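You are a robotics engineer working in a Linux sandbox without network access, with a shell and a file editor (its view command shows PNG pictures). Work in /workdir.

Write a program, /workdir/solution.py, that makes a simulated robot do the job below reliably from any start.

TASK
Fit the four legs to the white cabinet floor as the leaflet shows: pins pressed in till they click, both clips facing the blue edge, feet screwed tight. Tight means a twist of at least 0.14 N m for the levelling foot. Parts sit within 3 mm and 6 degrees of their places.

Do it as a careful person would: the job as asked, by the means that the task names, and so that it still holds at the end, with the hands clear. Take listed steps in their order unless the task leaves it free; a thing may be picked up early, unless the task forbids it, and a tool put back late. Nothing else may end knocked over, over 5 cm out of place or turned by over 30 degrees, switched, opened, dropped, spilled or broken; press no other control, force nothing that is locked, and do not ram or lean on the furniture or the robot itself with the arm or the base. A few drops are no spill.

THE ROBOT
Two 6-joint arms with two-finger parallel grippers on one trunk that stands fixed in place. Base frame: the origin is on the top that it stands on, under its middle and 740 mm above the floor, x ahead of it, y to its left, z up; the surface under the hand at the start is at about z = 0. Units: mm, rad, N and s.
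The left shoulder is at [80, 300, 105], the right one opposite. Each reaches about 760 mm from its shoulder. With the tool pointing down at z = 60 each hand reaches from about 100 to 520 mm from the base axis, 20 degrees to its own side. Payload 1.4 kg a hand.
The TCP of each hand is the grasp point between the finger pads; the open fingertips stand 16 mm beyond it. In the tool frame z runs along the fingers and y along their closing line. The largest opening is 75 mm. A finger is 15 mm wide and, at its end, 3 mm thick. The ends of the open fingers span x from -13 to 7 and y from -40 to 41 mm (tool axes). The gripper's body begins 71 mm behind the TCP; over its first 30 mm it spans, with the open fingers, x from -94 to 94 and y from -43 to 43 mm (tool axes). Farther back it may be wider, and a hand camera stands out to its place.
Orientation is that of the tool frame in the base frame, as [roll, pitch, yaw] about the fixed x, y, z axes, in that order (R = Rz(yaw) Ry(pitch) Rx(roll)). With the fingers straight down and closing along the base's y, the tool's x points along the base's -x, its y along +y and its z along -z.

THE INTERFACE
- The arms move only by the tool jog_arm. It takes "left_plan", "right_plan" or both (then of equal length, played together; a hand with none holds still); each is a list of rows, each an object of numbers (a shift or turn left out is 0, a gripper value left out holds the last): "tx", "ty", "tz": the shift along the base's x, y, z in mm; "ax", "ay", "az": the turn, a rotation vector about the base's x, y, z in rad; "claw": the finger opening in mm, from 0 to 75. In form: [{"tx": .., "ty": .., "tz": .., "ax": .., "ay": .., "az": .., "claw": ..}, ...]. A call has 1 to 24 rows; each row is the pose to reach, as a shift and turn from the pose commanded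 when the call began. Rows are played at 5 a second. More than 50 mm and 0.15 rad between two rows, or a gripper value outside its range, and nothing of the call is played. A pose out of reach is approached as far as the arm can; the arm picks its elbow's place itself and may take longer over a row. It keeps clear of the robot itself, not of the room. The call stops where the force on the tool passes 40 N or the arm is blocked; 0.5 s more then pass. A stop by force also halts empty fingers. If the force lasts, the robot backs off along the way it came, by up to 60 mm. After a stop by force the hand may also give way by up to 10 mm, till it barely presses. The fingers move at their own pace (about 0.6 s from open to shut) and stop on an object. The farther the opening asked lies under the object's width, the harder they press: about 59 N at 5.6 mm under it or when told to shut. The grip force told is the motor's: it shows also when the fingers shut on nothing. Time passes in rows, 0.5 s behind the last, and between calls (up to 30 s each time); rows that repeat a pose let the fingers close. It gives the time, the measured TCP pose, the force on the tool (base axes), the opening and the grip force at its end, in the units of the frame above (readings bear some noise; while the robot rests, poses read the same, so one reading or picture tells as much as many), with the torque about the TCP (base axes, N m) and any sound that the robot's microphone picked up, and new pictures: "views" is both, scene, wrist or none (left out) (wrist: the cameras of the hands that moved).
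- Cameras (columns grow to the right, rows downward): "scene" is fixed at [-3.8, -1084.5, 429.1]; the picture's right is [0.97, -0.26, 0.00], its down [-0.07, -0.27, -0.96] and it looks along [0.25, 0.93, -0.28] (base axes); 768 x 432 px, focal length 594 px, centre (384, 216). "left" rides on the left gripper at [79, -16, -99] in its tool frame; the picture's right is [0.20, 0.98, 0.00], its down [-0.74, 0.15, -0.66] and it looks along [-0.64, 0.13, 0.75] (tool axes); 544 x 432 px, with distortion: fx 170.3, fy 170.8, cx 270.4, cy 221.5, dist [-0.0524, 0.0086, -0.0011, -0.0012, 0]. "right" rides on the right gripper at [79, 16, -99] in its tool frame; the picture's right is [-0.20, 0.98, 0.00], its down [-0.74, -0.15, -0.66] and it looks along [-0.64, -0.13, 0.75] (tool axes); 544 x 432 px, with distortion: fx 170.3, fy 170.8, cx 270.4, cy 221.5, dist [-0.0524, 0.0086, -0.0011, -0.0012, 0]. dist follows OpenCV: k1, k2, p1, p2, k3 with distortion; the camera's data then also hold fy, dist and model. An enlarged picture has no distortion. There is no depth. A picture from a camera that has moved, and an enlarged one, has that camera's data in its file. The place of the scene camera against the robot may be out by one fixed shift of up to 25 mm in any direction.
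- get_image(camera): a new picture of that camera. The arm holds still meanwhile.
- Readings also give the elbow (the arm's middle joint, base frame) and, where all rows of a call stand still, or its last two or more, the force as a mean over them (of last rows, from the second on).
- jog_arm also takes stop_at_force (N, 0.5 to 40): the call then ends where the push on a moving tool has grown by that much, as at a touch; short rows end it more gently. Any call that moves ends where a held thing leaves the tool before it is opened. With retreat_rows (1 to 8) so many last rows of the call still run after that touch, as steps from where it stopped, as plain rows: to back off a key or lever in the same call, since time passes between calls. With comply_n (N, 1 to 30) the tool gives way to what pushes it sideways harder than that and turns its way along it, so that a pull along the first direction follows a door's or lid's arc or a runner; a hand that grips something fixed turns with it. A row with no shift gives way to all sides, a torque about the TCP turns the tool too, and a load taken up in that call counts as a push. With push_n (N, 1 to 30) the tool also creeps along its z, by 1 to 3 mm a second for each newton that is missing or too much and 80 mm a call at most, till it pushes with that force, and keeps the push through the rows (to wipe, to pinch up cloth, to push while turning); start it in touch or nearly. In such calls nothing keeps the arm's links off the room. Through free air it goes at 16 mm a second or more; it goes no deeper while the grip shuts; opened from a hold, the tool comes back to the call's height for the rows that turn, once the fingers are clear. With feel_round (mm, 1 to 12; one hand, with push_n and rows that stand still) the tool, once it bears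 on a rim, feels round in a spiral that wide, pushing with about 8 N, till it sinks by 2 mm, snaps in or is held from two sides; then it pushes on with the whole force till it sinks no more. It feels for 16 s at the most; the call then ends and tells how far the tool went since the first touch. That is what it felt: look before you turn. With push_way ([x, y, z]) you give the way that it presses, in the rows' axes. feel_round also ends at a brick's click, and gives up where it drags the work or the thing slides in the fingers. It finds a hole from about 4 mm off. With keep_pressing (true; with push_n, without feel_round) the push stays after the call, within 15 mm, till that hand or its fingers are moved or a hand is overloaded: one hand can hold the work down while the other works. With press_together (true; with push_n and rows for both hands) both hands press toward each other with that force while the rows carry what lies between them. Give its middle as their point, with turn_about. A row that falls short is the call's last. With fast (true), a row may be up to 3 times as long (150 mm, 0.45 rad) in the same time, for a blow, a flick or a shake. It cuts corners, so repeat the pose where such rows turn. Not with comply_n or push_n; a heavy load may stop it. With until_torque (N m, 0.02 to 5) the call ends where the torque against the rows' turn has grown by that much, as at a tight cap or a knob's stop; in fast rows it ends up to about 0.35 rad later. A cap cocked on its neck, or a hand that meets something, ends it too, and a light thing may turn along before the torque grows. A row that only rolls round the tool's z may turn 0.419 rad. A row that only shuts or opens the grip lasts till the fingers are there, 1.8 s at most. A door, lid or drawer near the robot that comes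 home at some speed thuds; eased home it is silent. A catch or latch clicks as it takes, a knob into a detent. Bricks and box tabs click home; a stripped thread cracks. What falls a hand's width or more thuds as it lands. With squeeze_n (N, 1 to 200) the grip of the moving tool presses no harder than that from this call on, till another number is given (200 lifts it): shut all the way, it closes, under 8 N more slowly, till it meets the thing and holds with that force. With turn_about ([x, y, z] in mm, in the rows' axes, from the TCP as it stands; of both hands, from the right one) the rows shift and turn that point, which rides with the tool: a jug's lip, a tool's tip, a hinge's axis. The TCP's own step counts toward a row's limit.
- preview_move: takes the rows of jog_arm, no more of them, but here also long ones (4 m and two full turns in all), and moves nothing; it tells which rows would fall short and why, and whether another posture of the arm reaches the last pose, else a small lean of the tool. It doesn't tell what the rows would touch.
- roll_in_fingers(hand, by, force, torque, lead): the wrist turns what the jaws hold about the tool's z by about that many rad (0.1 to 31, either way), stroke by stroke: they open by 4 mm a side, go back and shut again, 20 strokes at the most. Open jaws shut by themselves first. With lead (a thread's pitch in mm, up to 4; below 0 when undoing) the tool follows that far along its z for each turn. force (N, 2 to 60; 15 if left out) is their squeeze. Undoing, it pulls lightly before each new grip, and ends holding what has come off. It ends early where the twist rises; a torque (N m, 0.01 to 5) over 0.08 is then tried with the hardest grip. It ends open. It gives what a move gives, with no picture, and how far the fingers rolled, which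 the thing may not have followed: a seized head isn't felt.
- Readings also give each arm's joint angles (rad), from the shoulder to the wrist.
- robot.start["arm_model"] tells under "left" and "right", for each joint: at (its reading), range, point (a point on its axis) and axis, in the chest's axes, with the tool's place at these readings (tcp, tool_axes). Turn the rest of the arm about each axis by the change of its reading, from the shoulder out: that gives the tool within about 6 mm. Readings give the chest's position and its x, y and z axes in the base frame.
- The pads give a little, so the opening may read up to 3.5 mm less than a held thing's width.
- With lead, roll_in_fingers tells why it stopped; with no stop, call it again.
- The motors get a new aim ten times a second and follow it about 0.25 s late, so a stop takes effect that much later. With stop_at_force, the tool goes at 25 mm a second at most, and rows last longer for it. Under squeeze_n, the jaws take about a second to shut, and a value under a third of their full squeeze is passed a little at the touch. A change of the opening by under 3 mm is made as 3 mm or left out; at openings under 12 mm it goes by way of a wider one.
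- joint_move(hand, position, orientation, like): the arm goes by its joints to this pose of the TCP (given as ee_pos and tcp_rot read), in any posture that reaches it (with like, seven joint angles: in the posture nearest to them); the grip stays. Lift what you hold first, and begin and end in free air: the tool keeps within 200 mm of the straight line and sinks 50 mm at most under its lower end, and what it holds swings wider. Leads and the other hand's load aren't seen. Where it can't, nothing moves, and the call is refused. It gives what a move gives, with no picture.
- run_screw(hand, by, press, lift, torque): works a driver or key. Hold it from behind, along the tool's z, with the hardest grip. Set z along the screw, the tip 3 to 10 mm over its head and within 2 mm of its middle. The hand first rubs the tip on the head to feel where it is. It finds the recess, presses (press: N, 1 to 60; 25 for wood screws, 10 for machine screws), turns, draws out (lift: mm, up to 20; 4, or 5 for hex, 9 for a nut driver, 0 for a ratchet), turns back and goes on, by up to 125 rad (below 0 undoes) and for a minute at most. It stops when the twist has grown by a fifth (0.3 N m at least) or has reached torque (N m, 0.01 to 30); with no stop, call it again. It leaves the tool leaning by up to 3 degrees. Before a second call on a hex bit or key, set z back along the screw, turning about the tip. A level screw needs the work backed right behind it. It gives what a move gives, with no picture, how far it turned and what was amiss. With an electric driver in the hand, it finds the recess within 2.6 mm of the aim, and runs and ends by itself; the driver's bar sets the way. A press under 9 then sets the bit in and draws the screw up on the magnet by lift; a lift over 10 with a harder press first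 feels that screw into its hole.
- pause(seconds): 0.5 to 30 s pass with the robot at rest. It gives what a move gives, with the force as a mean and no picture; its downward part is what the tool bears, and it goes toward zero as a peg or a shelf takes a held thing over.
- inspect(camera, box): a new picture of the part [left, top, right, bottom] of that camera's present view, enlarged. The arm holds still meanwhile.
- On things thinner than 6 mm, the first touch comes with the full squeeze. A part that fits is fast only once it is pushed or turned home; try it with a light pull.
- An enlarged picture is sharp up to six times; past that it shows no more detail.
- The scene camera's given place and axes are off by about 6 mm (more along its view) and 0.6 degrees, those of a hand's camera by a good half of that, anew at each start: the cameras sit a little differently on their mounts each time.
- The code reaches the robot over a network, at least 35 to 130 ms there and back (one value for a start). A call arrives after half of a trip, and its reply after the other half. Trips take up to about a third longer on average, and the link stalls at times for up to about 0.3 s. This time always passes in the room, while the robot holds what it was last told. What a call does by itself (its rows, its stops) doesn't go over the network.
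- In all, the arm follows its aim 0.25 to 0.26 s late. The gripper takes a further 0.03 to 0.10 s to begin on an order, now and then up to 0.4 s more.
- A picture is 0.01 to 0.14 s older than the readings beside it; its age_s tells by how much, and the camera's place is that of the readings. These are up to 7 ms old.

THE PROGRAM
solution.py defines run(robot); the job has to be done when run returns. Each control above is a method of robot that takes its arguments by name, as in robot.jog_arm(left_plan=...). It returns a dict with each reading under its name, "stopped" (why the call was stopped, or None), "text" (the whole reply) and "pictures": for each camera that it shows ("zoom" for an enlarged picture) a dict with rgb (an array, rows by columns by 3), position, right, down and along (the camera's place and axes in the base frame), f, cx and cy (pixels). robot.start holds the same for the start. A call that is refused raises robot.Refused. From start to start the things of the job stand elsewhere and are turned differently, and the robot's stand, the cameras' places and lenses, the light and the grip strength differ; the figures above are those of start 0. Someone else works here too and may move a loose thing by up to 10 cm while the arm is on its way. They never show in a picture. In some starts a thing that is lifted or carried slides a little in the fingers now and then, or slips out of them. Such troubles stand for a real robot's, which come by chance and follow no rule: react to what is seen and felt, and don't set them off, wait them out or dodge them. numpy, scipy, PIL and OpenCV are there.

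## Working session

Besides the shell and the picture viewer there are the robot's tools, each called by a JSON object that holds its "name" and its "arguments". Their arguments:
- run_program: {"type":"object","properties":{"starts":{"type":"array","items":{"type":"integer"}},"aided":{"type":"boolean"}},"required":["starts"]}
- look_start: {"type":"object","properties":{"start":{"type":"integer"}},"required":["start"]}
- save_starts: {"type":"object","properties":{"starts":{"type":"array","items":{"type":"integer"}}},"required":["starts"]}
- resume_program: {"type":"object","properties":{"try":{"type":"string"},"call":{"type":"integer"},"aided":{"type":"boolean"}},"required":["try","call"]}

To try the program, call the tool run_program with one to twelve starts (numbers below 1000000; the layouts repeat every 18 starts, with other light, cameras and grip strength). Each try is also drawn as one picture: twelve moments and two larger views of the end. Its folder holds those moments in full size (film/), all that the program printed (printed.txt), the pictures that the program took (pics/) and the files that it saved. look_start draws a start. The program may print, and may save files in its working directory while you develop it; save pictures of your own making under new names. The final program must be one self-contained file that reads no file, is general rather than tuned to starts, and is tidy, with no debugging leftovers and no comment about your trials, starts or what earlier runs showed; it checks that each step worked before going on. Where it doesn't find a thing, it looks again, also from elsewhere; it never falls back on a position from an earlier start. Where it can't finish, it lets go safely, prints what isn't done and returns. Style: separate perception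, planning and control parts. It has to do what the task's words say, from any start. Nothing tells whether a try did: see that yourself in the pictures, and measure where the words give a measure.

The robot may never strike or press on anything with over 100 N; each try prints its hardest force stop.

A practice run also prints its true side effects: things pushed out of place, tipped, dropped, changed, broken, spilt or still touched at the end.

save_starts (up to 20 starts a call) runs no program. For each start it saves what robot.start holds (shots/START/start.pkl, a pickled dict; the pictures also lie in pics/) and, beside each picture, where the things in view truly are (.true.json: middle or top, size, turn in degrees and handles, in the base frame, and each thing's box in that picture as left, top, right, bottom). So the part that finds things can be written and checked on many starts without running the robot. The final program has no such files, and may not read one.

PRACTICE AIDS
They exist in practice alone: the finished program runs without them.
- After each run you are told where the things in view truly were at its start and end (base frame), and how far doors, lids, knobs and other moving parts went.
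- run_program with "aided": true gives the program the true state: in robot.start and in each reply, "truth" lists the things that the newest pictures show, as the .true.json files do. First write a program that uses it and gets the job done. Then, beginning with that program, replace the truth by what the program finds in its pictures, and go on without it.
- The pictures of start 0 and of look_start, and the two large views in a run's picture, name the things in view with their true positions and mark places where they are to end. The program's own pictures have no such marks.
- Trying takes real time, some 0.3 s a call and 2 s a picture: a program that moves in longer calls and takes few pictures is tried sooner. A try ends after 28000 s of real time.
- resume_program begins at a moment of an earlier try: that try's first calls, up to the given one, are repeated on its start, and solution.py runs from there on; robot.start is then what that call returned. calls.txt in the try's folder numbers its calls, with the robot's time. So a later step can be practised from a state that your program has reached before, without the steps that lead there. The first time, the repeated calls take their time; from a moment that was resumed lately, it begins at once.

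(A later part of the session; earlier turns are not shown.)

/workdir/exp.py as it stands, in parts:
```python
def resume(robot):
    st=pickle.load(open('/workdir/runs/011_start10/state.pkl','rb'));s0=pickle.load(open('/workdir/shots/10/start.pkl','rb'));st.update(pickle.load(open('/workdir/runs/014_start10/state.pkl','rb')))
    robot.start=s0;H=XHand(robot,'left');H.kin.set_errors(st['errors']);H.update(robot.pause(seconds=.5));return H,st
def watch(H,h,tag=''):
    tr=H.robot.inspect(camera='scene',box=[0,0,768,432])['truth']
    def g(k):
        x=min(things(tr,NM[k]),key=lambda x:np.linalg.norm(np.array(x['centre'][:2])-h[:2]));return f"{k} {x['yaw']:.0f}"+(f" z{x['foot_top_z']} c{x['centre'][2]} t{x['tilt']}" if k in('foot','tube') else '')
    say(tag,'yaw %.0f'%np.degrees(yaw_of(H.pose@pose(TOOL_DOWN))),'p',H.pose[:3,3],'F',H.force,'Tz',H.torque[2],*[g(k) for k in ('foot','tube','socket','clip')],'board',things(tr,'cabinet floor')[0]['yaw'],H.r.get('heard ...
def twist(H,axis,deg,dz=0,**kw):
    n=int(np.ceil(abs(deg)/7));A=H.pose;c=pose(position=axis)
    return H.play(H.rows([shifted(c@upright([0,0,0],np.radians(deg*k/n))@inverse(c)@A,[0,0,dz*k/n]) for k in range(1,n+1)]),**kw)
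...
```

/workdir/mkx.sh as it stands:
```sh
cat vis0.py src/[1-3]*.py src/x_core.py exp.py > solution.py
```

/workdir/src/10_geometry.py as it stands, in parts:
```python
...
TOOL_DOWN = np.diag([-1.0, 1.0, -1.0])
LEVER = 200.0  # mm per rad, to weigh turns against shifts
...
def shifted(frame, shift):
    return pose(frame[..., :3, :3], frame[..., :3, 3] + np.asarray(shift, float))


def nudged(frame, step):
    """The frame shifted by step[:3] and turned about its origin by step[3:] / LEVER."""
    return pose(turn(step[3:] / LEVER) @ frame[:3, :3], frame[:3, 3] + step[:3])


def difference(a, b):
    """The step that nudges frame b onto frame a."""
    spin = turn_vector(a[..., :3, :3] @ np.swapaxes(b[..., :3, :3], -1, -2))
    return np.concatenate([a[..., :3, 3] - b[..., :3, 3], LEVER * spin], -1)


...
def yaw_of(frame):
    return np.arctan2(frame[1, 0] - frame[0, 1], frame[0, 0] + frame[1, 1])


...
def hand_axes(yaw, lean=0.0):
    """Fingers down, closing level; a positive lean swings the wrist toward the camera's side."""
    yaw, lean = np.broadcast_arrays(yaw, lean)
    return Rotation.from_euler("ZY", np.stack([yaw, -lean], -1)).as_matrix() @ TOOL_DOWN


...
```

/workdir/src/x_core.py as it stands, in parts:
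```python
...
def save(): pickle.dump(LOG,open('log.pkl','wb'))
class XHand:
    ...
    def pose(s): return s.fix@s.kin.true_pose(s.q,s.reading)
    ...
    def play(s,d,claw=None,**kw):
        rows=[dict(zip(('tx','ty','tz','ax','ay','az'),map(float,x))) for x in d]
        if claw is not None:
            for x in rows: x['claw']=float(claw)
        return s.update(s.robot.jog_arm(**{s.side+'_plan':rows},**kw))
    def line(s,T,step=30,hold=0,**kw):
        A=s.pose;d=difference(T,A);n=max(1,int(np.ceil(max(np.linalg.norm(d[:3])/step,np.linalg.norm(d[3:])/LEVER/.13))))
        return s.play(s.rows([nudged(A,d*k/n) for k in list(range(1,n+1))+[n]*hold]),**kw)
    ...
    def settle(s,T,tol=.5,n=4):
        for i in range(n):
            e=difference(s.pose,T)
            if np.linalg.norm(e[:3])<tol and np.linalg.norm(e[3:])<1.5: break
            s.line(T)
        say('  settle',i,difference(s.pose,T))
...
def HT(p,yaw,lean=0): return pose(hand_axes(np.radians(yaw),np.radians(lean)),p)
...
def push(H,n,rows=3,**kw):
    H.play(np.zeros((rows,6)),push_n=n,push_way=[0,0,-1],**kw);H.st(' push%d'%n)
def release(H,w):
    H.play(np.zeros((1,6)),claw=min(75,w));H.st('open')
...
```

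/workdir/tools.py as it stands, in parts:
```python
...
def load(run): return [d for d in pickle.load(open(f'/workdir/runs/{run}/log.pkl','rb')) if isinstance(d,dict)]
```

View /workdir/start0/pics/000_scene.png

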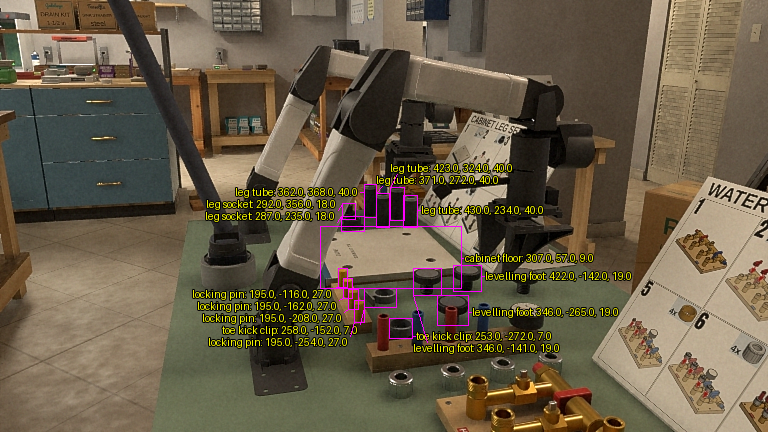

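```bash
cd /workdir; cat exp.py; cat runs/017_start10/out.txt; cat runs/016_start10/out.txt | tail -40; ls runs/017_start10 runs/017_start10/film | head -40; python3 -c "
import json
for x in json.load(open('shots/10/pics/000_scene.true.json')): print(x)
" | head -30
```

```text
def resume(robot):
    st=pickle.load(open('/workdir/runs/011_start10/state.pkl','rb'));s0=pickle.load(open('/workdir/shots/10/start.pkl','rb'));st.update(pickle.load(open('/workdir/runs/014_start10/state.pkl','rb')))
    robot.start=s0;H=XHand(robot,'left');H.kin.set_errors(st['errors']);H.update(robot.pause(seconds=.5));return H,st
def watch(H,h,tag=''):
    tr=H.robot.inspect(camera='scene',box=[0,0,768,432])['truth']
    def g(k):
        x=min(things(tr,NM[k]),key=lambda x:np.linalg.norm(np.array(x['centre'][:2])-h[:2]));return f"{k} {x['yaw']:.0f}"+(f" z{x['foot_top_z']} c{x['centre'][2]} t{x['tilt']}" if k in('foot','tube') else '')
    say(tag,'yaw %.0f'%np.degrees(yaw_of(H.pose@pose(TOOL_DOWN))),'p',H.pose[:3,3],'F',H.force,'Tz',H.torque[2],*[g(k) for k in ('foot','tube','socket','clip')],'board',things(tr,'cabinet floor')[0]['yaw'],H.r.get('heard') or '',H.r['stopped'] or '')
def twist(H,axis,deg,dz=0,**kw):
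    n=int(np.ceil(abs(deg)/7));A=H.pose;c=pose(position=axis)
    return H.play(H.rows([shifted(c@upright([0,0,0],np.radians(deg*k/n))@inverse(c)@A,[0,0,dz*k/n]) for k in range(1,n+1)]),**kw)
def run(robot):
    H,st=resume(robot);h=np.array([211.9,444.9,0])
    def at(yaw,z): return pose(hand_axes(np.radians(yaw)),[h[0],h[1],z])
    def yaw(): return np.degrees(yaw_of(H.pose@pose(TOOL_DOWN)))
    try:
        for n,side in ((25,0),(30,0),(25,4),(25,8),(12,8)):
            push(H,1,6);release(H,62);H.line(at(yaw(),118));twist(H,h,(110-yaw())/2);twist(H,h,110-yaw());H.settle(at(110,117),.5,3);H.play(np.zeros((1,6)),claw=0);push(H,n,8)
            if n==30: H.play(np.array([[0,0,-8,0,0,0]]))
            if side: H.play(np.array([[side*.7,side*.7,0,0,0,0]]))
            watch(H,h,f'grip {n} {side}')
            for u in (.06,.1,.14,.18,.24,.3):
                twist(H,H.pose[:3,3],-25,until_torque=u);s=H.r['stopped'];H.r['stopped']=s and s[:90];watch(H,h,f'  u {u}')
                if not s: break
                twist(H,H.pose[:3,3],2)
    finally: save()
 push1 t 516.6 p [212.02 448.23  92.58] tilt [  0.33   1.89 -65.7 ] F [-2.2 -2.7  7.7] T [-0.02 -0.04  0.05] gap 46.9 55.5 {}
open t 517.6 p [212.76 448.74  89.87] tilt [ -0.28   2.14 -65.69] F [ 1.2 -0.8  3. ] T [-0.01  0.1   0.07] gap 61.9 0.0 {}
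  settle 2 [-0.24  0.03 -0.3   0.16 -0.5   0.1 ]
 push25 t 530.6 p [210.09 441.81 114.79] tilt [ -0.32  -2.09 110.04] F [-2.3  0.8 23.5] T [-0.26  0.5  -0.03] gap 47.9 55.5 {}
grip 25 0 yaw 110 p [210.09 441.81 114.79] F [-2.3  0.8 23.5] Tz -0.03 foot 33 z[78.0, 119.0] c99.0 t2 tube -8 z[23.0, 104.0] c63.0 t2 socket 14 clip 70 board -86.0  
  u 0.06 yaw 105 p [210.36 441.27 117.68] F [ 0.4 -1.5  0.3] Tz 0.05 foot 28 z[79.0, 119.0] c99.0 t2 tube -14 z[23.0, 104.0] c64.0 t2 socket 12 clip 69 board -86.0  stopped in row 3 (left hand): the torque grew by the amount asked; the commanded pose is n
  u 0.1 yaw 82 p [209.66 441.58 116.64] F [ 0.6 -0.2  2.5] Tz 0.05 foot 5 z[79.0, 119.0] c99.0 t2 tube -36 z[23.0, 104.0] c63.0 t2 socket 11 clip 68 board -86.0  
 push1 t 536.6 p [209.56 441.68 116.64] tilt [-1.   -1.85 82.  ] F [-0.9  0.7  4. ] T [0.   0.11 0.04] gap 47.9 55.6 {}
open t 537.5 p [209.44 441.25 113.73] tilt [-1.07 -1.5  81.85] F [-0.3 -0.5  1. ] T [0.   0.03 0.  ] gap 61.9 0.0 {}
  settle 2 [ 0.25  0.23 -0.19  0.05 -0.07  1.1 ]
 push30 t 545.8 p [208.62 441.13 112.21] tilt [ -0.09  -2.   110.26] F [-1.7  1.2 26.8] T [-0.34  0.55 -0.02] gap 48.3 55.4 {}
grip 30 0 yaw 110 p [208.52 440.71 111.39] F [-2.9  2.9 32.8] Tz 0.0 foot 5 z[78.0, 120.0] c99.0 t3 tube -37 z[23.0, 104.0] c63.0 t3 socket 11 clip 68 board -86.0  
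  u 0.06 yaw 109 p [209.13 441.76 117.56] F [-0.3  0.3  0.2] Tz -0.01 foot 4 z[79.0, 121.0] c100.0 t3 tube -36 z[24.0, 105.0] c64.0 t3 socket 11 clip 68 board -86.0  stopped in row 2 (left hand): the torque grew by the amount asked; the commanded pose is n
  u 0.1 yaw 87 p [208.75 442.15 116.59] F [-2.2 -0.5  4.2] Tz 0.05 foot -19 z[78.0, 120.0] c99.0 t3 tube -59 z[23.0, 104.0] c64.0 t3 socket 6 clip 63 board -86.0  
 push1 t 552.4 p [208.94 442.04 116.67] tilt [-0.7  -3.21 86.58] F [-1.   0.7  4.2] T [-0.03  0.05  0.07] gap 48.3 56.2 {}
open t 553.4 p [208.89 442.24 113.9 ] tilt [-0.86 -2.29 86.16] F [-0.4  0.8  1. ] T [-0.02  0.02  0.05] gap 62.2 0.1 {}
  settle 2 [-0.2  -0.11  0.84  0.22  0.61  0.08]
 push25 t 562.0 p [209.12 442.41 115.92] tilt [ -0.04  -1.89 109.98] F [-0.2  1.7 23.6] T [-0.32  0.51  0.03] gap 47.9 56.7 {}
grip 25 4 yaw 110 p [209.92 442.83 114.88] F [-1.9 -0.5 21.7] Tz 0.0 foot -19 z[78.0, 119.0] c99.0 t2 tube -59 z[23.0, 104.0] c63.0 t2 socket 6 clip 62 board -86.0  
  u 0.06 yaw 107 p [210.66 443.34 118.59] F [0.6 0.9 0.1] Tz -0.02 foot -22 z[80.0, 120.0] c100.0 t2 tube -62 z[24.0, 105.0] c64.0 t2 socket 6 clip 62 board -86.0  stopped in row 3 (left hand): the torque grew by the amount asked; the commanded pose is n
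  u 0.1 yaw 85 p [210.23 443.74 117.77] F [-0.1 -0.1  2.9] Tz 0.04 foot -44 z[78.0, 119.0] c99.0 t2 tube -84 z[23.0, 104.0] c63.0 t2 socket 2 clip 58 board -86.0  
 push1 t 568.6 p [210.33 443.59 117.74] tilt [-0.3  -1.71 84.4 ] F [0.  0.5 2.9] T [-0.02  0.04  0.03] gap 47.9 56.0 {}
open t 569.5 p [210.49 443.56 115.9 ] tilt [-0.48 -1.09 84.25] F [0.2 0.5 1.2] T [-0.03  0.01 -0.02] gap 61.9 0.1 {}
  settle 2 [-0.33  0.46  0.25 -0.11  0.23  0.1 ]
 push25 t 578.1 p [209.72 443.2  115.53] tilt [ -0.19  -1.87 109.98] F [-1.6  1.9 24.5] T [-0.28  0.51 -0.03] gap 47.9 56.2 {}
grip 25 8 yaw 110 p [211.13 444.42 114.32] F [-3.6 -0.3 21.7] Tz -0.02 foot -45 z[79.0, 118.0] c99.0 t1 tube -85 z[23.0, 104.0] c63.0 t1 socket 2 clip 58 board -86.0  
  u 0.06 yaw 106 p [211.37 444.11 118.41] F [0.2 1.5 1.5] Tz -0.04 foot -49 z[80.0, 119.0] c100.0 t1 tube -89 z[24.0, 104.0] c64.0 t1 socket 1 clip 57 board -86.0  stopped in row 3 (left hand): the torque grew by the amount asked; the commanded pose is n
  u 0.1 yaw 83 p [211.35 444.79 117.2 ] F [-0.9  0.1  3.3] Tz 0.06 foot -72 z[79.0, 118.0] c99.0 t1 tube -112 z[23.0, 104.0] c63.0 t1 socket 1 clip 57 board -86.0  
 push1 t 584.4 p [211.48 444.71 117.2 ] tilt [-0.46 -1.2  83.22] F [-1.4  0.3  3.7] T [-0.02  0.08  0.06] gap 47.9 55.8 {}
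open t 585.3 p [211.5  444.33 116.43] tilt [-0.27 -1.03 83.04] F [-0.2  0.2  2.1] T [-0.04  0.06 -0.02] gap 61.9 0.0 {}
  settle 2 [-0.01  0.62  0.9   0.17 -0.48  1.1 ]
 push12 t 594.1 p [210.84 444.49 117.18] tilt [  0.13  -1.1  110.17] F [ 0.2  0.  13.2] T [-0.14  0.26 -0.04] gap 48.3 56.2 {}
grip 12 8 yaw 110 p [212.22 445.23 116.6 ] F [-2.1 -1.5 14.3] Tz -0.03 foot -72 z[79.0, 118.0] c98.0 t0 tube -112 z[23.0, 103.0] c63.0 t0 socket 1 clip 57 board -86.0  
  u 0.06 yaw 88 p [212.23 444.94 119.29] F [0.5 1.  0.6] Tz -0.02 foot -94 z[80.0, 119.0] c100.0 t0 tube -134 z[24.0, 104.0] c64.0 t0 socket 1 clip 57 board -86.0  stopped in row 4 (left hand): the torque grew by the amount asked; the commanded pose is n
  u 0.1 yaw 66 p [211.57 444.48 117.53] F [-1.2  0.4  1. ] Tz 0.05 foot -116 z[79.0, 118.0] c99.0 t1 tube -156 z[23.0, 103.0] c63.0 t1 socket -1 clip 55 board -86.0  
[np.float64(0.08), 0.04, 0.03, 0.02] yaw 70 p [211.22 443.91 105.8 ] F [-2.6  1.2 21.9] Tz 0.08 foot 172 z[79.0, 119.0] c99.0 t1 tube 64 z[23.0, 103.0] c63.0 t1 socket -161 clip -105 board -86.0  
[np.float64(0.08), 0.04, 0.03, 0.05] yaw 25 p [211.5  444.83 105.38] F [ 0.8  0.  22.3] Tz 0.08 foot 127 z[79.0, 118.0] c99.0 t0 tube 63 z[23.0, 103.0] c63.0 t0 socket -161 clip -105 board -86.0  
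[np.float64(0.11), 0.1, 0.1, 0.08] yaw -19 p [211.54 445.54 104.69] F [ 1.4 -2.  23.5] Tz 0.11 foot 83 z[79.0, 118.0] c98.0 t1 tube 39 z[23.0, 103.0] c63.0 t1 socket -163 clip -107 board -86.0  
[np.float64(0.12), 0.08, 0.1, 0.05] yaw -66 p [211.24 446.02 103.25] F [ 0.4 -3.  22.5] Tz 0.12 foot 36 z[79.0, 118.0] c98.0 t0 tube -6 z[23.0, 103.0] c63.0 t0 socket -174 clip -118 board -86.0  
 push1 t 371.4 p [212.27 447.36 105.85] tilt [  0.57   1.56 -66.33] F [-2.1 -3.4  6.4] T [-0.06 -0.03  0.02] gap 47.6 55.7 {}
open t 372.8 p [211.75 446.28 106.84] tilt [  0.58   1.8  -66.34] F [ 0.3  0.8 -0.2] T [-0.01  0.01  0.04] gap 61.5 0.1 {}
  settle 2 [-0.13 -0.27  0.09 -0.58 -0.76  0.3 ]
 push25 t 384.7 p [210.1  443.28 103.19] tilt [ -0.28  -2.54 115.06] F [-1.9  1.7 24.2] T [-0.23  0.53 -0.07] gap 47.9 55.9 {}
grip yaw 115 p [210.1  443.28 103.19] F [-1.9  1.7 24.2] Tz -0.07 foot 36 z[78.0, 119.0] c99.0 t2 tube -7 z[23.0, 104.0] c63.0 t2 socket -174 clip -118 board -86.0  
[np.float64(0.21), 0.11, 0.06, 0.04] yaw 71 p [212.23 443.78 102.72] F [-3.4  0.4 20.9] Tz 0.21 foot -8 z[79.0, 118.0] c98.0 t0 tube -50 z[23.0, 103.0] c63.0 t0 socket 177 clip -128 board -86.0  
[np.float64(0.15), 0.09, 0.06, 0.1] yaw 25 p [211.86 444.38 102.43] F [ 1.4  0.3 23.4] Tz 0.15 foot -54 z[79.0, 118.0] c98.0 t1 tube -97 z[23.0, 103.0] c63.0 t1 socket 176 clip -128 board -86.0  
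[np.float64(0.17), 0.09, 0.08, 0.07] yaw -20 p [211.7  445.23 102.5 ] F [ 0.6 -2.7 24. ] Tz 0.17 foot -99 z[79.0, 118.0] c99.0 t1 tube -142 z[23.0, 104.0] c63.0 t1 socket 164 clip -140 board -86.0  
[np.float64(0.1), 0.11, 0.08, 0.07] yaw -66 p [210.75 446.34 100.51] F [ 0.6 -3.6 22.9] Tz 0.1 foot -145 z[79.0, 118.0] c98.0 t1 tube 173 z[23.0, 103.0] c63.0 t1 socket 143 clip -161 board -86.0  
 push1 t 407.3 p [211.89 447.83 103.24] tilt [  0.87   1.8  -66.35] F [-0.1 -3.   6.5] T [-0.05  0.02  0.03] gap 47.6 55.4 {}
open t 408.2 p [210.21 447.37  97.01] tilt [ -0.84   2.2  -66.7 ] F [0.2 0.6 0.6] T [-0.03  0.14  0.01] gap 61.5 0.0 {}
  settle 2 [ 0.1   0.18  0.67  1.24 -0.29  0.4 ]
 push25 t 420.5 p [211.28 444.05  99.73] tilt [ -0.1   -1.77 114.97] F [-2.8  1.  23.3] T [-0.26  0.47 -0.07] gap 47.6 55.8 {}
grip yaw 115 p [211.28 444.05  99.73] F [-2.8  1.  23.3] Tz -0.07 foot -145 z[78.0, 119.0] c99.0 t2 tube 172 z[23.0, 104.0] c63.0 t2 socket 143 clip -161 board -86.0  
[np.float64(0.1), 0.06, 0.07, 0.04] yaw 71 p [211.73 442.98  99.72] F [-0.9  2.1 23.6] Tz 0.1 foot 171 z[79.0, 118.0] c98.0 t1 tube 129 z[23.0, 103.0] c63.0 t1 socket 126 clip -177 board -86.0  
[np.float64(0.15), 0.08, 0.07, 0.1] yaw 25 p [212.26 444.8   99.5 ] F [ 0.  -0.2 21. ] Tz 0.15 foot 125 z[79.0, 118.0] c98.0 t1 tube 83 z[23.0, 103.0] c63.0 t1 socket 122 clip 179 board -86.0  
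[np.float64(0.14), 0.06, 0.12, 0.12] yaw -19 p [210.95 445.22  99.19] F [ 0.2 -2.9 24.3] Tz 0.14 foot 81 z[79.0, 118.0] c98.0 t1 tube 39 z[23.0, 103.0] c63.0 t1 socket 108 clip 165 board -86.0  
[np.float64(0.17), 0.11, 0.07, 0.02] yaw -65 p [209.74 445.63  96.54] F [ 0.7 -4.  24.7] Tz 0.17 foot 34 z[79.0, 118.0] c98.0 t1 tube -8 z[23.0, 103.0] c63.0 t1 socket 92 clip 148 board -86.0  
 push1 t 443.2 p [211.3  448.08 100.42] tilt [  0.87   2.02 -66.41] F [ 0.4 -3.1  8.2] T [-0.03 -0.01  0.02] gap 47.6 55.1 {}
open t 444.3 p [209.87 447.97  92.97] tilt [ -0.37   2.71 -66.84] F [2.6 0.5 1.8] T [0.   0.06 0.  ] gap 62.6 0.0 {}
  settle 2 [ 0.2   0.64  0.65  0.14 -0.8   1.47]
 push25 t 456.5 p [210.16 444.1   95.83] tilt [ -0.49  -1.95 115.1 ] F [-2.4  1.7 24.3] T [-0.28  0.56 -0.06] gap 47.3 56.1 {}
grip yaw 115 p [210.16 444.1   95.83] F [-2.4  1.7 24.3] Tz -0.06 foot 34 z[79.0, 119.0] c99.0 t2 tube -8 z[23.0, 104.0] c63.0 t2 socket 92 clip 148 board -86.0  
[np.float64(0.14), 0.1, 0.07, 0.07] yaw 71 p [212.11 443.99  95.45] F [-2.9  1.  20. ] Tz 0.14 foot -10 z[79.0, 118.0] c98.0 t1 tube -52 z[23.0, 103.0] c63.0 t1 socket 79 clip 135 board -86.0  
[np.float64(0.12), 0.07, 0.07, 0.05] yaw 25 p [212.67 445.04  95.03] F [ 1.   0.5 24. ] Tz 0.12 foot -56 z[79.0, 118.0] c98.0 t1 tube -98 z[23.0, 103.0] c63.0 t1 socket 75 clip 131 board -86.0  
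[np.float64(0.19), 0.11, 0.05, 0.04] yaw -20 p [211.73 445.21  95.17] F [ 2.2 -2.  22.2] Tz 0.19 foot -101 z[79.0, 118.0] c98.0 t1 tube -143 z[23.0, 103.0] c63.0 t1 socket 59 clip 115 board -86.0  
[np.float64(0.23), 0.08, 0.11, 0.09] yaw -65 p [210.92 445.94  93.33] F [ 1.9 -3.9 23.9] Tz 0.23 foot -147 z[79.0, 118.0] c98.0 t1 tube 172 z[23.0, 103.0] c63.0 t1 socket 57 clip 113 board -86.0  
 push1 t 479.3 p [211.26 447.51  95.95] tilt [  1.04   2.09 -66.13] F [-0.9 -2.5  7.2] T [-0.03  0.01  0.06] gap 47.3 55.7 {}
open t 480.7 p [210.83 447.03  96.5 ] tilt [  0.96   2.29 -66.13] F [-0.4 -0.6 -0.7] T [-0.03  0.    0.02] gap 62.2 0.0 {}
  settle 2 [-0.37  0.48 -0.36 -0.61 -0.38 -0.51]
 push25 t 493.0 p [210.52 444.01  92.33] tilt [ -0.31  -1.13 114.6 ] F [-1.4  3.  23.2] T [-0.23  0.43  0.01] gap 46.9 56.0 {}
grip yaw 115 p [210.52 444.01  92.33] F [-1.4  3.  23.2] Tz 0.01 foot -147 z[79.0, 118.0] c98.0 t1 tube 171 z[23.0, 103.0] c63.0 t1 socket 57 clip 113 board -86.0  
[np.float64(0.16), 0.1, 0.04, 0.03] yaw 71 p [211.32 443.19  91.82] F [ 0.   1.1 22.7] Tz 0.16 foot 170 z[79.0, 118.0] c98.0 t1 tube 128 z[23.0, 103.0] c63.0 t1 socket 46 clip 102 board -86.0  
[np.float64(0.08), 0.01, 0.09, 0.07] yaw 25 p [211.7  444.62  91.82] F [ 1.3 -0.1 22.1] Tz 0.08 foot 123 z[79.0, 118.0] c98.0 t1 tube 82 z[23.0, 103.0] c63.0 t1 socket 36 clip 91 board -86.0  
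[np.float64(0.08), 0.08, 0.07, 0.07] yaw -20 p [211.03 445.38  91.41] F [ 0.5 -2.1 23.9] Tz 0.08 foot 78 z[79.0, 118.0] c98.0 t1 tube 37 z[23.0, 103.0] c63.0 t1 socket 25 clip 80 board -86.0  
[np.float64(0.1), 0.05, 0.12, 0.04] yaw -65 p [211.26 446.98  89.57] F [-0.8 -3.3 21. ] Tz 0.1 foot 33 z[79.0, 118.0] c98.0 t0 tube -8 z[23.0, 103.0] c63.0 t0 socket 14 clip 69 board -86.0  
runs/017_start10:
calls.txt
film
film.png
log.pkl
out.txt
pics
printed.txt
solution.py

runs/017_start10/film:
00_225s.png
01_250s.png
02_265s.png
03_296s.png
04_328s.png
05_366s.png
06_387s.png
07_429s.png
08_475s.png
09_528s.png
10_557s.png
11_600s.png
time_s
things
```

```bash
cd /workdir; cat runs/017_start10/printed.txt | head -60; tail -5 runs/017_start10/calls.txt; python3 -c "
import json
d=json.load(open('shots/10/pics/000_scene.true.json'))
for x in d['things']: print(x)
" | cut -c1-330 | head -30
```

```text
549 597.1 s jog_arm
550 597.2 s inspect
551 598.0 s jog_arm
552 599.7 s jog_arm
553 599.8 s inspect
{'name': 'cabinet floor', 'centre': [300.0, 365.0, 9.0], 'size': [270.0, 272.0, 18.0], 'yaw': -86.0, 'tilt': 0, 'foot_top_z': [0.0, 18.0], 'box': [191, 207, 391, 328]}
{'name': 'leg socket', 'centre': [100.0, 457.0, 18.0], 'size': [52.0, 52.0, 35.0], 'yaw': -73.0, 'tilt': 0, 'foot_top_z': [0.0, 35.0], 'box': [404, 288, 443, 324]}
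{'name': 'leg tube', 'centre': [370.0, 541.0, 40.0], 'size': [31.0, 31.0, 80.0], 'yaw': -92.0, 'tilt': 0, 'foot_top_z': [0.0, 80.0], 'box': [201, 288, 235, 348]}
{'name': 'toe kick clip', 'centre': [264.0, 143.0, 7.0], 'size': [42.0, 50.0, 14.0], 'yaw': -88.0, 'tilt': 0, 'foot_top_z': [0.0, 14.0], 'box': [337, 182, 364, 200]}
{'name': 'leg socket', 'centre': [118.0, 608.0, 18.0], 'size': [52.0, 52.0, 35.0], 'yaw': -86.0, 'tilt': 0, 'foot_top_z': [0.0, 35.0], 'box': [377, 367, 423, 413]}
{'name': 'leg tube', 'centre': [385.0, 632.0, 40.0], 'size': [31.0, 31.0, 80.0], 'yaw': -101.0, 'tilt': 0, 'foot_top_z': [0.0, 80.0], 'box': [157, 338, 198, 402]}
{'name': 'toe kick clip', 'centre': [259.0, 52.0, 7.0], 'size': [42.0, 50.0, 14.0], 'yaw': -93.0, 'tilt': 0, 'foot_top_z': [0.0, 14.0], 'box': [348, 160, 374, 177]}
{'name': 'leg socket', 'centre': [205.0, 565.0, 18.0], 'size': [52.0, 52.0, 35.0], 'yaw': -105.0, 'tilt': 0, 'foot_top_z': [0.0, 35.0], 'box': [315, 335, 358, 377]}
{'name': 'leg tube', 'centre': [429.0, 556.0, 40.0], 'size': [31.0, 31.0, 80.0], 'yaw': -71.0, 'tilt': 0, 'foot_top_z': [0.0, 80.0], 'box': [152, 292, 190, 346]}
{'name': 'leg socket', 'centre': [283.0, 557.0, 18.0], 'size': [52.0, 52.0, 35.0], 'yaw': -81.0, 'tilt': 0, 'foot_top_z': [0.0, 35.0], 'box': [259, 325, 302, 365]}
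{'name': 'leg tube', 'centre': [445.0, 639.0, 40.0], 'size': [31.0, 31.0, 80.0], 'yaw': -89.0, 'tilt': 0, 'foot_top_z': [0.0, 80.0], 'box': [105, 337, 150, 401]}
{'name': 'locking pin', 'centre': [195.0, 184.0, 27.0], 'size': [16.0, 16.0, 44.0], 'yaw': -90.0, 'tilt': 0, 'foot_top_z': [5.0, 49.0], 'box': [378, 184, 387, 202]}
{'name': 'levelling foot', 'centre': [342.0, 160.0, 19.0], 'size': [50.0, 49.0, 38.0], 'yaw': -101.0, 'tilt': 0, 'foot_top_z': [0.0, 39.0], 'box': [294, 172, 321, 198]}
{'name': 'locking pin', 'centre': [195.0, 138.0, 27.0], 'size': [16.0, 16.0, 44.0], 'yaw': -90.0, 'tilt': 0, 'foot_top_z': [5.0, 49.0], 'box': [382, 171, 390, 189]}
{'name': 'levelling foot', 'centre': [351.0, 65.0, 19.0], 'size': [50.0, 49.0, 38.0], 'yaw': -102.0, 'tilt': 0, 'foot_top_z': [0.0, 39.0], 'box': [302, 149, 327, 174]}
{'name': 'locking pin', 'centre': [195.0, 92.0, 27.0], 'size': [16.0, 16.0, 44.0], 'yaw': -90.0, 'tilt': 0, 'foot_top_z': [5.0, 49.0], 'box': [385, 160, 393, 177]}
```

View /workdir/runs/017_start10/film.png

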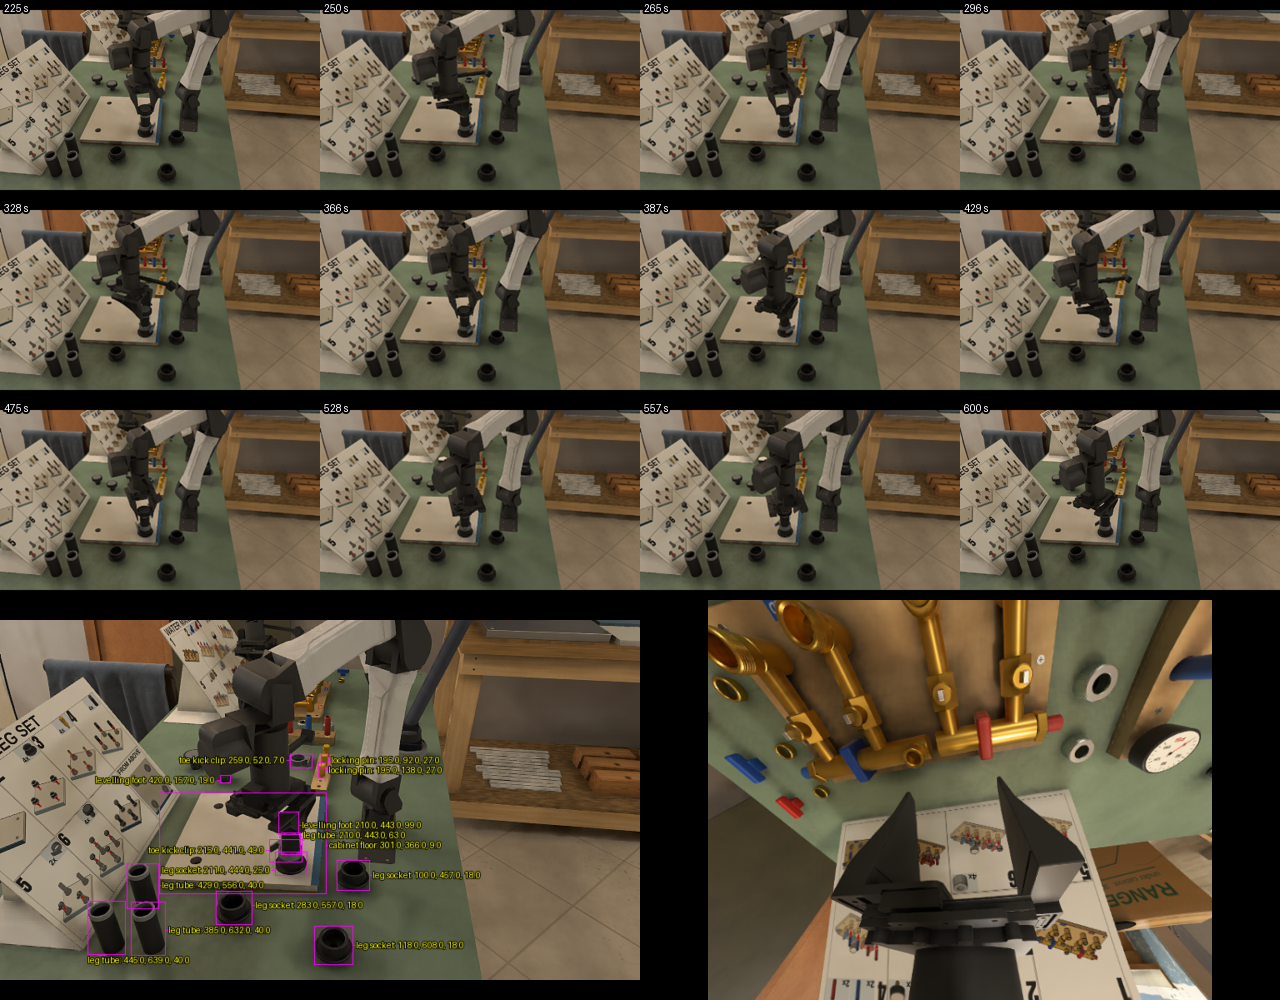

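```bash
cd /workdir; cat exp_head.py > exp.py; cat >> exp.py <<'E'
def run(robot):
    H,st=resume(robot);h=np.array([211.9,444.9,0])
    def at(yaw,z): return pose(hand_axes(np.radians(yaw)),[h[0],h[1],z])
    def yaw(): return np.degrees(yaw_of(H.pose@pose(TOOL_DOWN)))
    try:
        for n,deep,side in ((25,0,0),(30,8,0),(25,0,12),(25,0,20),(15,0,20)):
            push(H,1,6);release(H,62);H.line(at(yaw(),118));twist(H,h,(110-yaw())/2);twist(H,h,110-yaw());H.settle(at(110,117),.5,3);H.play(np.zeros((1,6)),claw=0);push(H,n,8)
            if deep: H.play(np.array([[0,0,-deep,0,0,0]]))
            if side: H.play(np.array([[side*.7*k,side*.7*k,0,0,0,0] for k in (.3,.6,1)]))
            watch(H,h,f'grip {n} {deep} {side}')
            for u in (.34,.28,.22,.18,.14,.1):
                twist(H,H.pose[:3,3],-20,until_torque=u);s=H.r['stopped'];H.r['stopped']=s and s[:70];watch(H,h,f'  u {u}')
                if s: break
                twist(H,H.pose[:3,3],2)
            if side and not s: H.play(np.array([[-side*.7,-side*.7,0,0,0,0]]))
    finally: save()
E
sh mkx.sh
```

```text
(no output)
```

{"name": "resume_program", "arguments": {"try": "016_start10", "call": 469, "aided": true}}

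```text
start 10: the program ran to its end; ended at 644 s after 131 calls; force stops 0; side effects: leg foot0 is still touched; picture: runs/018_start10/film.png
truly, at the start (base frame, mm): cabinet floor middle [300.0, 365.0, 9.0], turned -86.0 degrees; leg socket middle [100.0, 457.0, 18.0], turned -73.0 degrees; leg tube middle [370.0, 541.0, 40.0], turned -92.0 degrees; toe kick clip middle [264.0, 143.0, 7.0], turned -88.0 degrees; leg socket middle [118.0, 608.0, 18.0], turned -86.0 degrees; leg tube middle [385.0, 632.0, 40.0], turned -101.0 degrees; toe kick clip middle [259.0, 52.0, 7.0], turned -93.0 degrees; leg socket middle [205.0, 565.0, 18.0], turned -105.0 degrees; leg tube middle [429.0, 556.0, 40.0], turned -71.0 degrees; leg socket middle [283.0, 557.0, 18.0], turned -81.0 degrees; leg tube middle [445.0, 639.0, 40.0], turned -89.0 degrees; locking pin middle [195.0, 184.0, 27.0], turned -90.0 degrees; levelling foot middle [342.0, 160.0, 19.0], turned -101.0 degrees; locking pin middle [195.0, 138.0, 27.0], turned -90.0 degrees; levelling foot middle [351.0, 65.0, 19.0], turned -102.0 degrees; locking pin middle [195.0, 92.0, 27.0], turned -90.0 degrees
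truly, at the end (base frame, mm): cabinet floor middle [300.0, 366.0, 9.0], turned -86.0 degrees; leg socket middle [100.0, 457.0, 18.0], turned -73.0 degrees; leg tube middle [209.0, 445.0, 63.0], turned -68.0 degrees; toe kick clip middle [210.0, 440.0, 49.0], turned -7.0 degrees; leg socket middle [118.0, 608.0, 18.0], turned -86.0 degrees; leg tube middle [385.0, 632.0, 40.0], turned -101.0 degrees; toe kick clip middle [259.0, 52.0, 7.0], turned -93.0 degrees; leg socket middle [210.0, 445.0, 25.0], turned -65.0 degrees; leg tube middle [429.0, 556.0, 40.0], turned -71.0 degrees; leg socket middle [283.0, 557.0, 18.0], turned -81.0 degrees; leg tube middle [445.0, 639.0, 40.0], turned -89.0 degrees; levelling foot middle [209.0, 444.0, 99.0], turned -36.0 degrees; locking pin middle [195.0, 138.0, 27.0], turned -90.0 degrees; locking pin middle [195.0, 92.0, 27.0], turned -90.0 degrees; levelling foot middle [420.0, 157.0, 19.0], turned -118.0 degrees; locking pin middle [195.0, 46.0, 27.0], turned -90.0 degrees
```

```bash
cd /workdir; grep -v -e settle -e '^open' -e 'push' runs/018_start10/out.txt
```

```text
grip 25 0 0 yaw 110 p [209.71 441.6  115.25] F [-2.1  1.3 24.2] Tz -0.04 foot 33 z[78.0, 119.0] c99.0 t2 tube -9 z[23.0, 104.0] c63.0 t2 socket 14 clip 70 board -86.0  
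  u 0.34 yaw 91 p [209.48 441.29 114.24] F [-1.3 -1.8 21.3] Tz 0.16 foot 14 z[78.0, 119.0] c99.0 t2 tube -27 z[23.0, 104.0] c63.0 t2 socket 4 clip 60 board -86.0  
  u 0.28 yaw 73 p [209.57 441.27 114.85] F [-0.9  0.8 24.2] Tz 0.21 foot -4 z[78.0, 119.0] c99.0 t2 tube -45 z[23.0, 104.0] c63.0 t2 socket 3 clip 60 board -86.0  
  u 0.22 yaw 55 p [208.9  441.68 114.73] F [-0.1  0.5 22.6] Tz 0.14 foot -22 z[78.0, 119.0] c99.0 t2 tube -61 z[23.0, 104.0] c63.0 t2 socket 3 clip 59 board -86.0  
  u 0.18 yaw 37 p [208.43 442.45 114.6 ] F [-1.3 -0.3 21.4] Tz 0.24 foot -40 z[78.0, 119.0] c99.0 t2 tube -79 z[23.0, 104.0] c63.0 t2 socket 1 clip 57 board -86.0  
  u 0.14 yaw 22 p [207.34 442.38 117.78] F [-0.9 -0.4 -0.1] Tz -0.04 foot -55 z[80.0, 120.0] c100.0 t1 tube -95 z[24.0, 105.0] c64.0 t1 socket -2 clip 54 board -86.0  stopped in row 3 (left hand): the torque grew by the amount asked; the
grip 30 8 0 yaw 110 p [207.98 440.78 111.91] F [-4.4  4.2 32.1] Tz -0.1 foot -55 z[78.0, 119.0] c99.0 t3 tube -95 z[22.0, 104.0] c63.0 t3 socket -2 clip 54 board -86.0  
  u 0.34 yaw 92 p [207.99 441.2  111.75] F [-2.7  2.6 32.6] Tz 0.18 foot -73 z[78.0, 120.0] c99.0 t3 tube -105 z[22.0, 104.0] c63.0 t3 socket -4 clip 53 board -86.0  
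  u 0.28 yaw 74 p [207.4  441.57 111.71] F [-0.5  0.2 32.5] Tz 0.26 foot -91 z[77.0, 120.0] c99.0 t3 tube -123 z[22.0, 105.0] c63.0 t3 socket -15 clip 42 board -86.0  
  u 0.22 yaw 59 p [208.46 441.6  118.22] F [-0.2  0.5  2.3] Tz 0.04 foot -106 z[79.0, 121.0] c100.0 t3 tube -137 z[24.0, 105.0] c64.0 t3 socket -17 clip 40 board -86.0  stopped in row 3 (left hand): the torque grew by the amount asked; the
grip 25 0 12 yaw 110 p [212.25 444.36 113.88] F [-4.  -0.8 22.4] Tz -0.08 foot -106 z[79.0, 118.0] c98.0 t1 tube -138 z[23.0, 103.0] c63.0 t1 socket -17 clip 41 board -86.0  
  u 0.34 yaw 92 p [212.33 444.82 114.86] F [-1.8  1.4 23.9] Tz 0.11 foot -124 z[79.0, 118.0] c98.0 t1 tube -156 z[23.0, 103.0] c63.0 t0 socket -29 clip 29 board -86.0  
  u 0.28 yaw 74 p [212.51 445.14 115.14] F [ 0.8  0.1 23.6] Tz 0.21 foot -142 z[79.0, 118.0] c98.0 t0 tube -174 z[23.0, 103.0] c63.0 t0 socket -37 clip 21 board -86.0  
  u 0.22 yaw 56 p [212.79 444.84 114.85] F [-1.8  0.6 21.7] Tz 0.11 foot -160 z[79.0, 118.0] c98.0 t0 tube 168 z[23.0, 103.0] c63.0 t0 socket -37 clip 21 board -86.0  
  u 0.18 yaw 38 p [212.61 445.34 114.91] F [ 2.   0.4 23.3] Tz 0.13 foot -178 z[79.0, 118.0] c98.0 t0 tube 150 z[23.0, 103.0] c63.0 t0 socket -37 clip 21 board -86.0  
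  u 0.14 yaw 20 p [212.14 445.74 114.79] F [ 0.7 -0.8 22.9] Tz 0.22 foot 164 z[79.0, 118.0] c98.0 t0 tube 132 z[23.0, 103.0] c63.0 t0 socket -39 clip 19 board -86.0  
  u 0.1 yaw 17 p [211.3  444.43 118.4 ] F [-0.7  0.  -0.1] Tz -0.06 foot 161 z[81.0, 120.0] c100.0 t0 tube 129 z[25.0, 105.0] c65.0 t0 socket -38 clip 20 board -86.0  stopped in row 3 (left hand): the torque grew by the amount asked; the
grip 25 0 20 yaw 110 p [214.15 444.54 113.22] F [-7.  -1.6 18.8] Tz 0.02 foot 161 z[79.0, 118.0] c98.0 t1 tube 129 z[23.0, 103.0] c63.0 t1 socket -38 clip 19 board -86.0  
  u 0.34 yaw 91 p [214.18 446.19 114.88] F [-3.5 -0.2 20.6] Tz 0.1 foot 142 z[79.0, 118.0] c98.0 t1 tube 110 z[23.0, 103.0] c63.0 t1 socket -41 clip 16 board -86.0  
  u 0.28 yaw 73 p [213.75 446.32 115.01] F [-2.7 -0.8 18.9] Tz 0.06 foot 124 z[79.0, 118.0] c98.0 t1 tube 92 z[23.0, 104.0] c63.0 t1 socket -41 clip 16 board -86.0  
  u 0.22 yaw 55 p [213.69 446.14 114.67] F [-2.5 -1.5 20.3] Tz 0.11 foot 106 z[79.0, 118.0] c98.0 t1 tube 74 z[23.0, 103.0] c63.0 t1 socket -41 clip 16 board -86.0  
  u 0.18 yaw 37 p [213.49 446.4  114.67] F [-0.8 -2.2 18.6] Tz 0.07 foot 88 z[79.0, 118.0] c98.0 t1 tube 56 z[23.0, 103.0] c63.0 t1 socket -48 clip 9 board -86.0  
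  u 0.14 yaw 21 p [211.39 445.11 117.89] F [-0.9 -0.3  0.5] Tz 0.0 foot 72 z[80.0, 120.0] c100.0 t1 tube 40 z[24.0, 105.0] c65.0 t1 socket -49 clip 8 board -86.0  stopped in row 3 (left hand): the torque grew by the amount asked; the
grip 15 0 20 yaw 110 p [215.23 445.7  116.1 ] F [-5.2 -1.8 14. ] Tz -0.02 foot 72 z[78.0, 119.0] c99.0 t2 tube 40 z[23.0, 104.0] c63.0 t2 socket -49 clip 8 board -86.0  
  u 0.34 yaw 91 p [214.79 446.97 116.14] F [-5.4 -1.2 14.1] Tz 0.05 foot 53 z[78.0, 119.0] c99.0 t2 tube 21 z[23.0, 104.0] c63.0 t2 socket -59 clip -1 board -86.0  
  u 0.28 yaw 73 p [214.56 447.6  116.14] F [-3.6 -2.4 10.4] Tz 0.13 foot 34 z[79.0, 119.0] c99.0 t2 tube 3 z[23.0, 104.0] c63.0 t2 socket -59 clip -2 board -86.0  
  u 0.22 yaw 55 p [214.75 447.07 115.9 ] F [-2.1 -1.6 10.5] Tz 0.05 foot 17 z[78.0, 119.0] c99.0 t2 tube -15 z[23.0, 104.0] c63.0 t2 socket -61 clip -3 board -86.0  
  u 0.18 yaw 37 p [214.72 447.47 115.81] F [-2.1 -0.6 11.7] Tz 0.04 foot -1 z[78.0, 119.0] c99.0 t2 tube -32 z[23.0, 104.0] c63.0 t2 socket -63 clip -5 board -86.0  
  u 0.14 yaw 19 p [214.03 447.22 115.74] F [-2.1 -2.7 11. ] Tz 0.06 foot -18 z[78.0, 119.0] c99.0 t2 tube -50 z[23.0, 104.0] c63.0 t2 socket -65 clip -7 board -86.0  
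  u 0.1 yaw 2 p [213.45 447.71 115.53] F [-2.  -4.7 10.2] Tz 0.18 foot -36 z[78.0, 119.0] c99.0 t2 tube -68 z[23.0, 104.0] c63.0 t2 socket -65 clip -8 board -86.0  
```

```bash
cd /workdir
cat > exp.py <<'E'
def run(robot):
    H=XHand(robot,'left');C=H.reading.copy();D=[]
    def go(T,**kw):
        nonlocal C
        d=difference(T,C);n=max(1,int(np.ceil(max(np.linalg.norm(d[:3])/25,np.linalg.norm(d[3:])/LEVER/.12))));d[3:]/=LEVER
        H.play([d*k/n for k in range(1,n+1)],**kw);C=T.copy();D.append(dict(C=C,q=H.q,reading=H.reading,F=H.force,T=H.torque,stopped=H.r['stopped'],text=H.r['text']))
    go(shifted(C,[0,0,20]),claw=0)
    for p,yaw,lean in (((400,400),10,0),((300,330),70,0),((210,360),-60,0),((410,300),0,25)):
        go(HT([*p,80],yaw,lean));go(HT([*p,45],yaw,lean));T=C.copy()
        while H.force[2]<20 and T[2,3]>-40: T=shifted(T,[0,0,-6]);go(T)
        for e in np.eye(6):
            for s in (1,-1): go(nudged(T,e*s*(6 if e[:3].any() else 10)))
        go(T);go(HT([*p,45],yaw,lean));go(HT([*p,80],yaw,lean))
    pickle.dump(D,open('log.pkl','wb'))
E
sh mkx.sh
```

```text
(no output)
```

{"name": "run_program", "arguments": {"starts": [10], "aided": true}}

```text
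start 10: the program ran to its end; ended at 83 s after 95 calls; force stops 0; side effects: none; picture: runs/019_start10/film.png
truly, at the start (base frame, mm): cabinet floor middle [300.0, 365.0, 9.0], turned -86.0 degrees; leg socket middle [100.0, 457.0, 18.0], turned -73.0 degrees; leg tube middle [370.0, 541.0, 40.0], turned -92.0 degrees; toe kick clip middle [264.0, 143.0, 7.0], turned -88.0 degrees; leg socket middle [118.0, 608.0, 18.0], turned -86.0 degrees; leg tube middle [385.0, 632.0, 40.0], turned -101.0 degrees; toe kick clip middle [259.0, 52.0, 7.0], turned -93.0 degrees; leg socket middle [205.0, 565.0, 18.0], turned -105.0 degrees; leg tube middle [429.0, 556.0, 40.0], turned -71.0 degrees; leg socket middle [283.0, 557.0, 18.0], turned -81.0 degrees; leg tube middle [445.0, 639.0, 40.0], turned -89.0 degrees; locking pin middle [195.0, 184.0, 27.0], turned -90.0 degrees; levelling foot middle [342.0, 160.0, 19.0], turned -101.0 degrees; locking pin middle [195.0, 138.0, 27.0], turned -90.0 degrees; levelling foot middle [351.0, 65.0, 19.0], turned -102.0 degrees; locking pin middle [195.0, 92.0, 27.0], turned -90.0 degrees
truly, at the end (base frame, mm): cabinet floor middle [301.0, 365.0, 9.0], turned -86.0 degrees; leg socket middle [100.0, 457.0, 18.0], turned -73.0 degrees; leg tube middle [370.0, 541.0, 40.0], turned -92.0 degrees; toe kick clip middle [264.0, 143.0, 7.0], turned -88.0 degrees; leg socket middle [118.0, 608.0, 18.0], turned -86.0 degrees; leg tube middle [385.0, 632.0, 40.0], turned -101.0 degrees; toe kick clip middle [259.0, 52.0, 7.0], turned -93.0 degrees; leg socket middle [205.0, 565.0, 18.0], turned -105.0 degrees; leg tube middle [429.0, 556.0, 40.0], turned -71.0 degrees; leg socket middle [283.0, 557.0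, 18.0], turned -81.0 degrees; leg tube middle [445.0, 639.0, 40.0], turned -89.0 degrees; locking pin middle [195.0, 184.0, 27.0], turned -90.0 degrees; levelling foot middle [342.0, 160.0, 19.0], turned -101.0 degrees; locking pin middle [195.0, 138.0, 27.0], turned -90.0 degrees; levelling foot middle [351.0, 65.0, 19.0], turned -102.0 degrees; locking pin middle [195.0, 92.0, 27.0], turned -90.0 degrees
```

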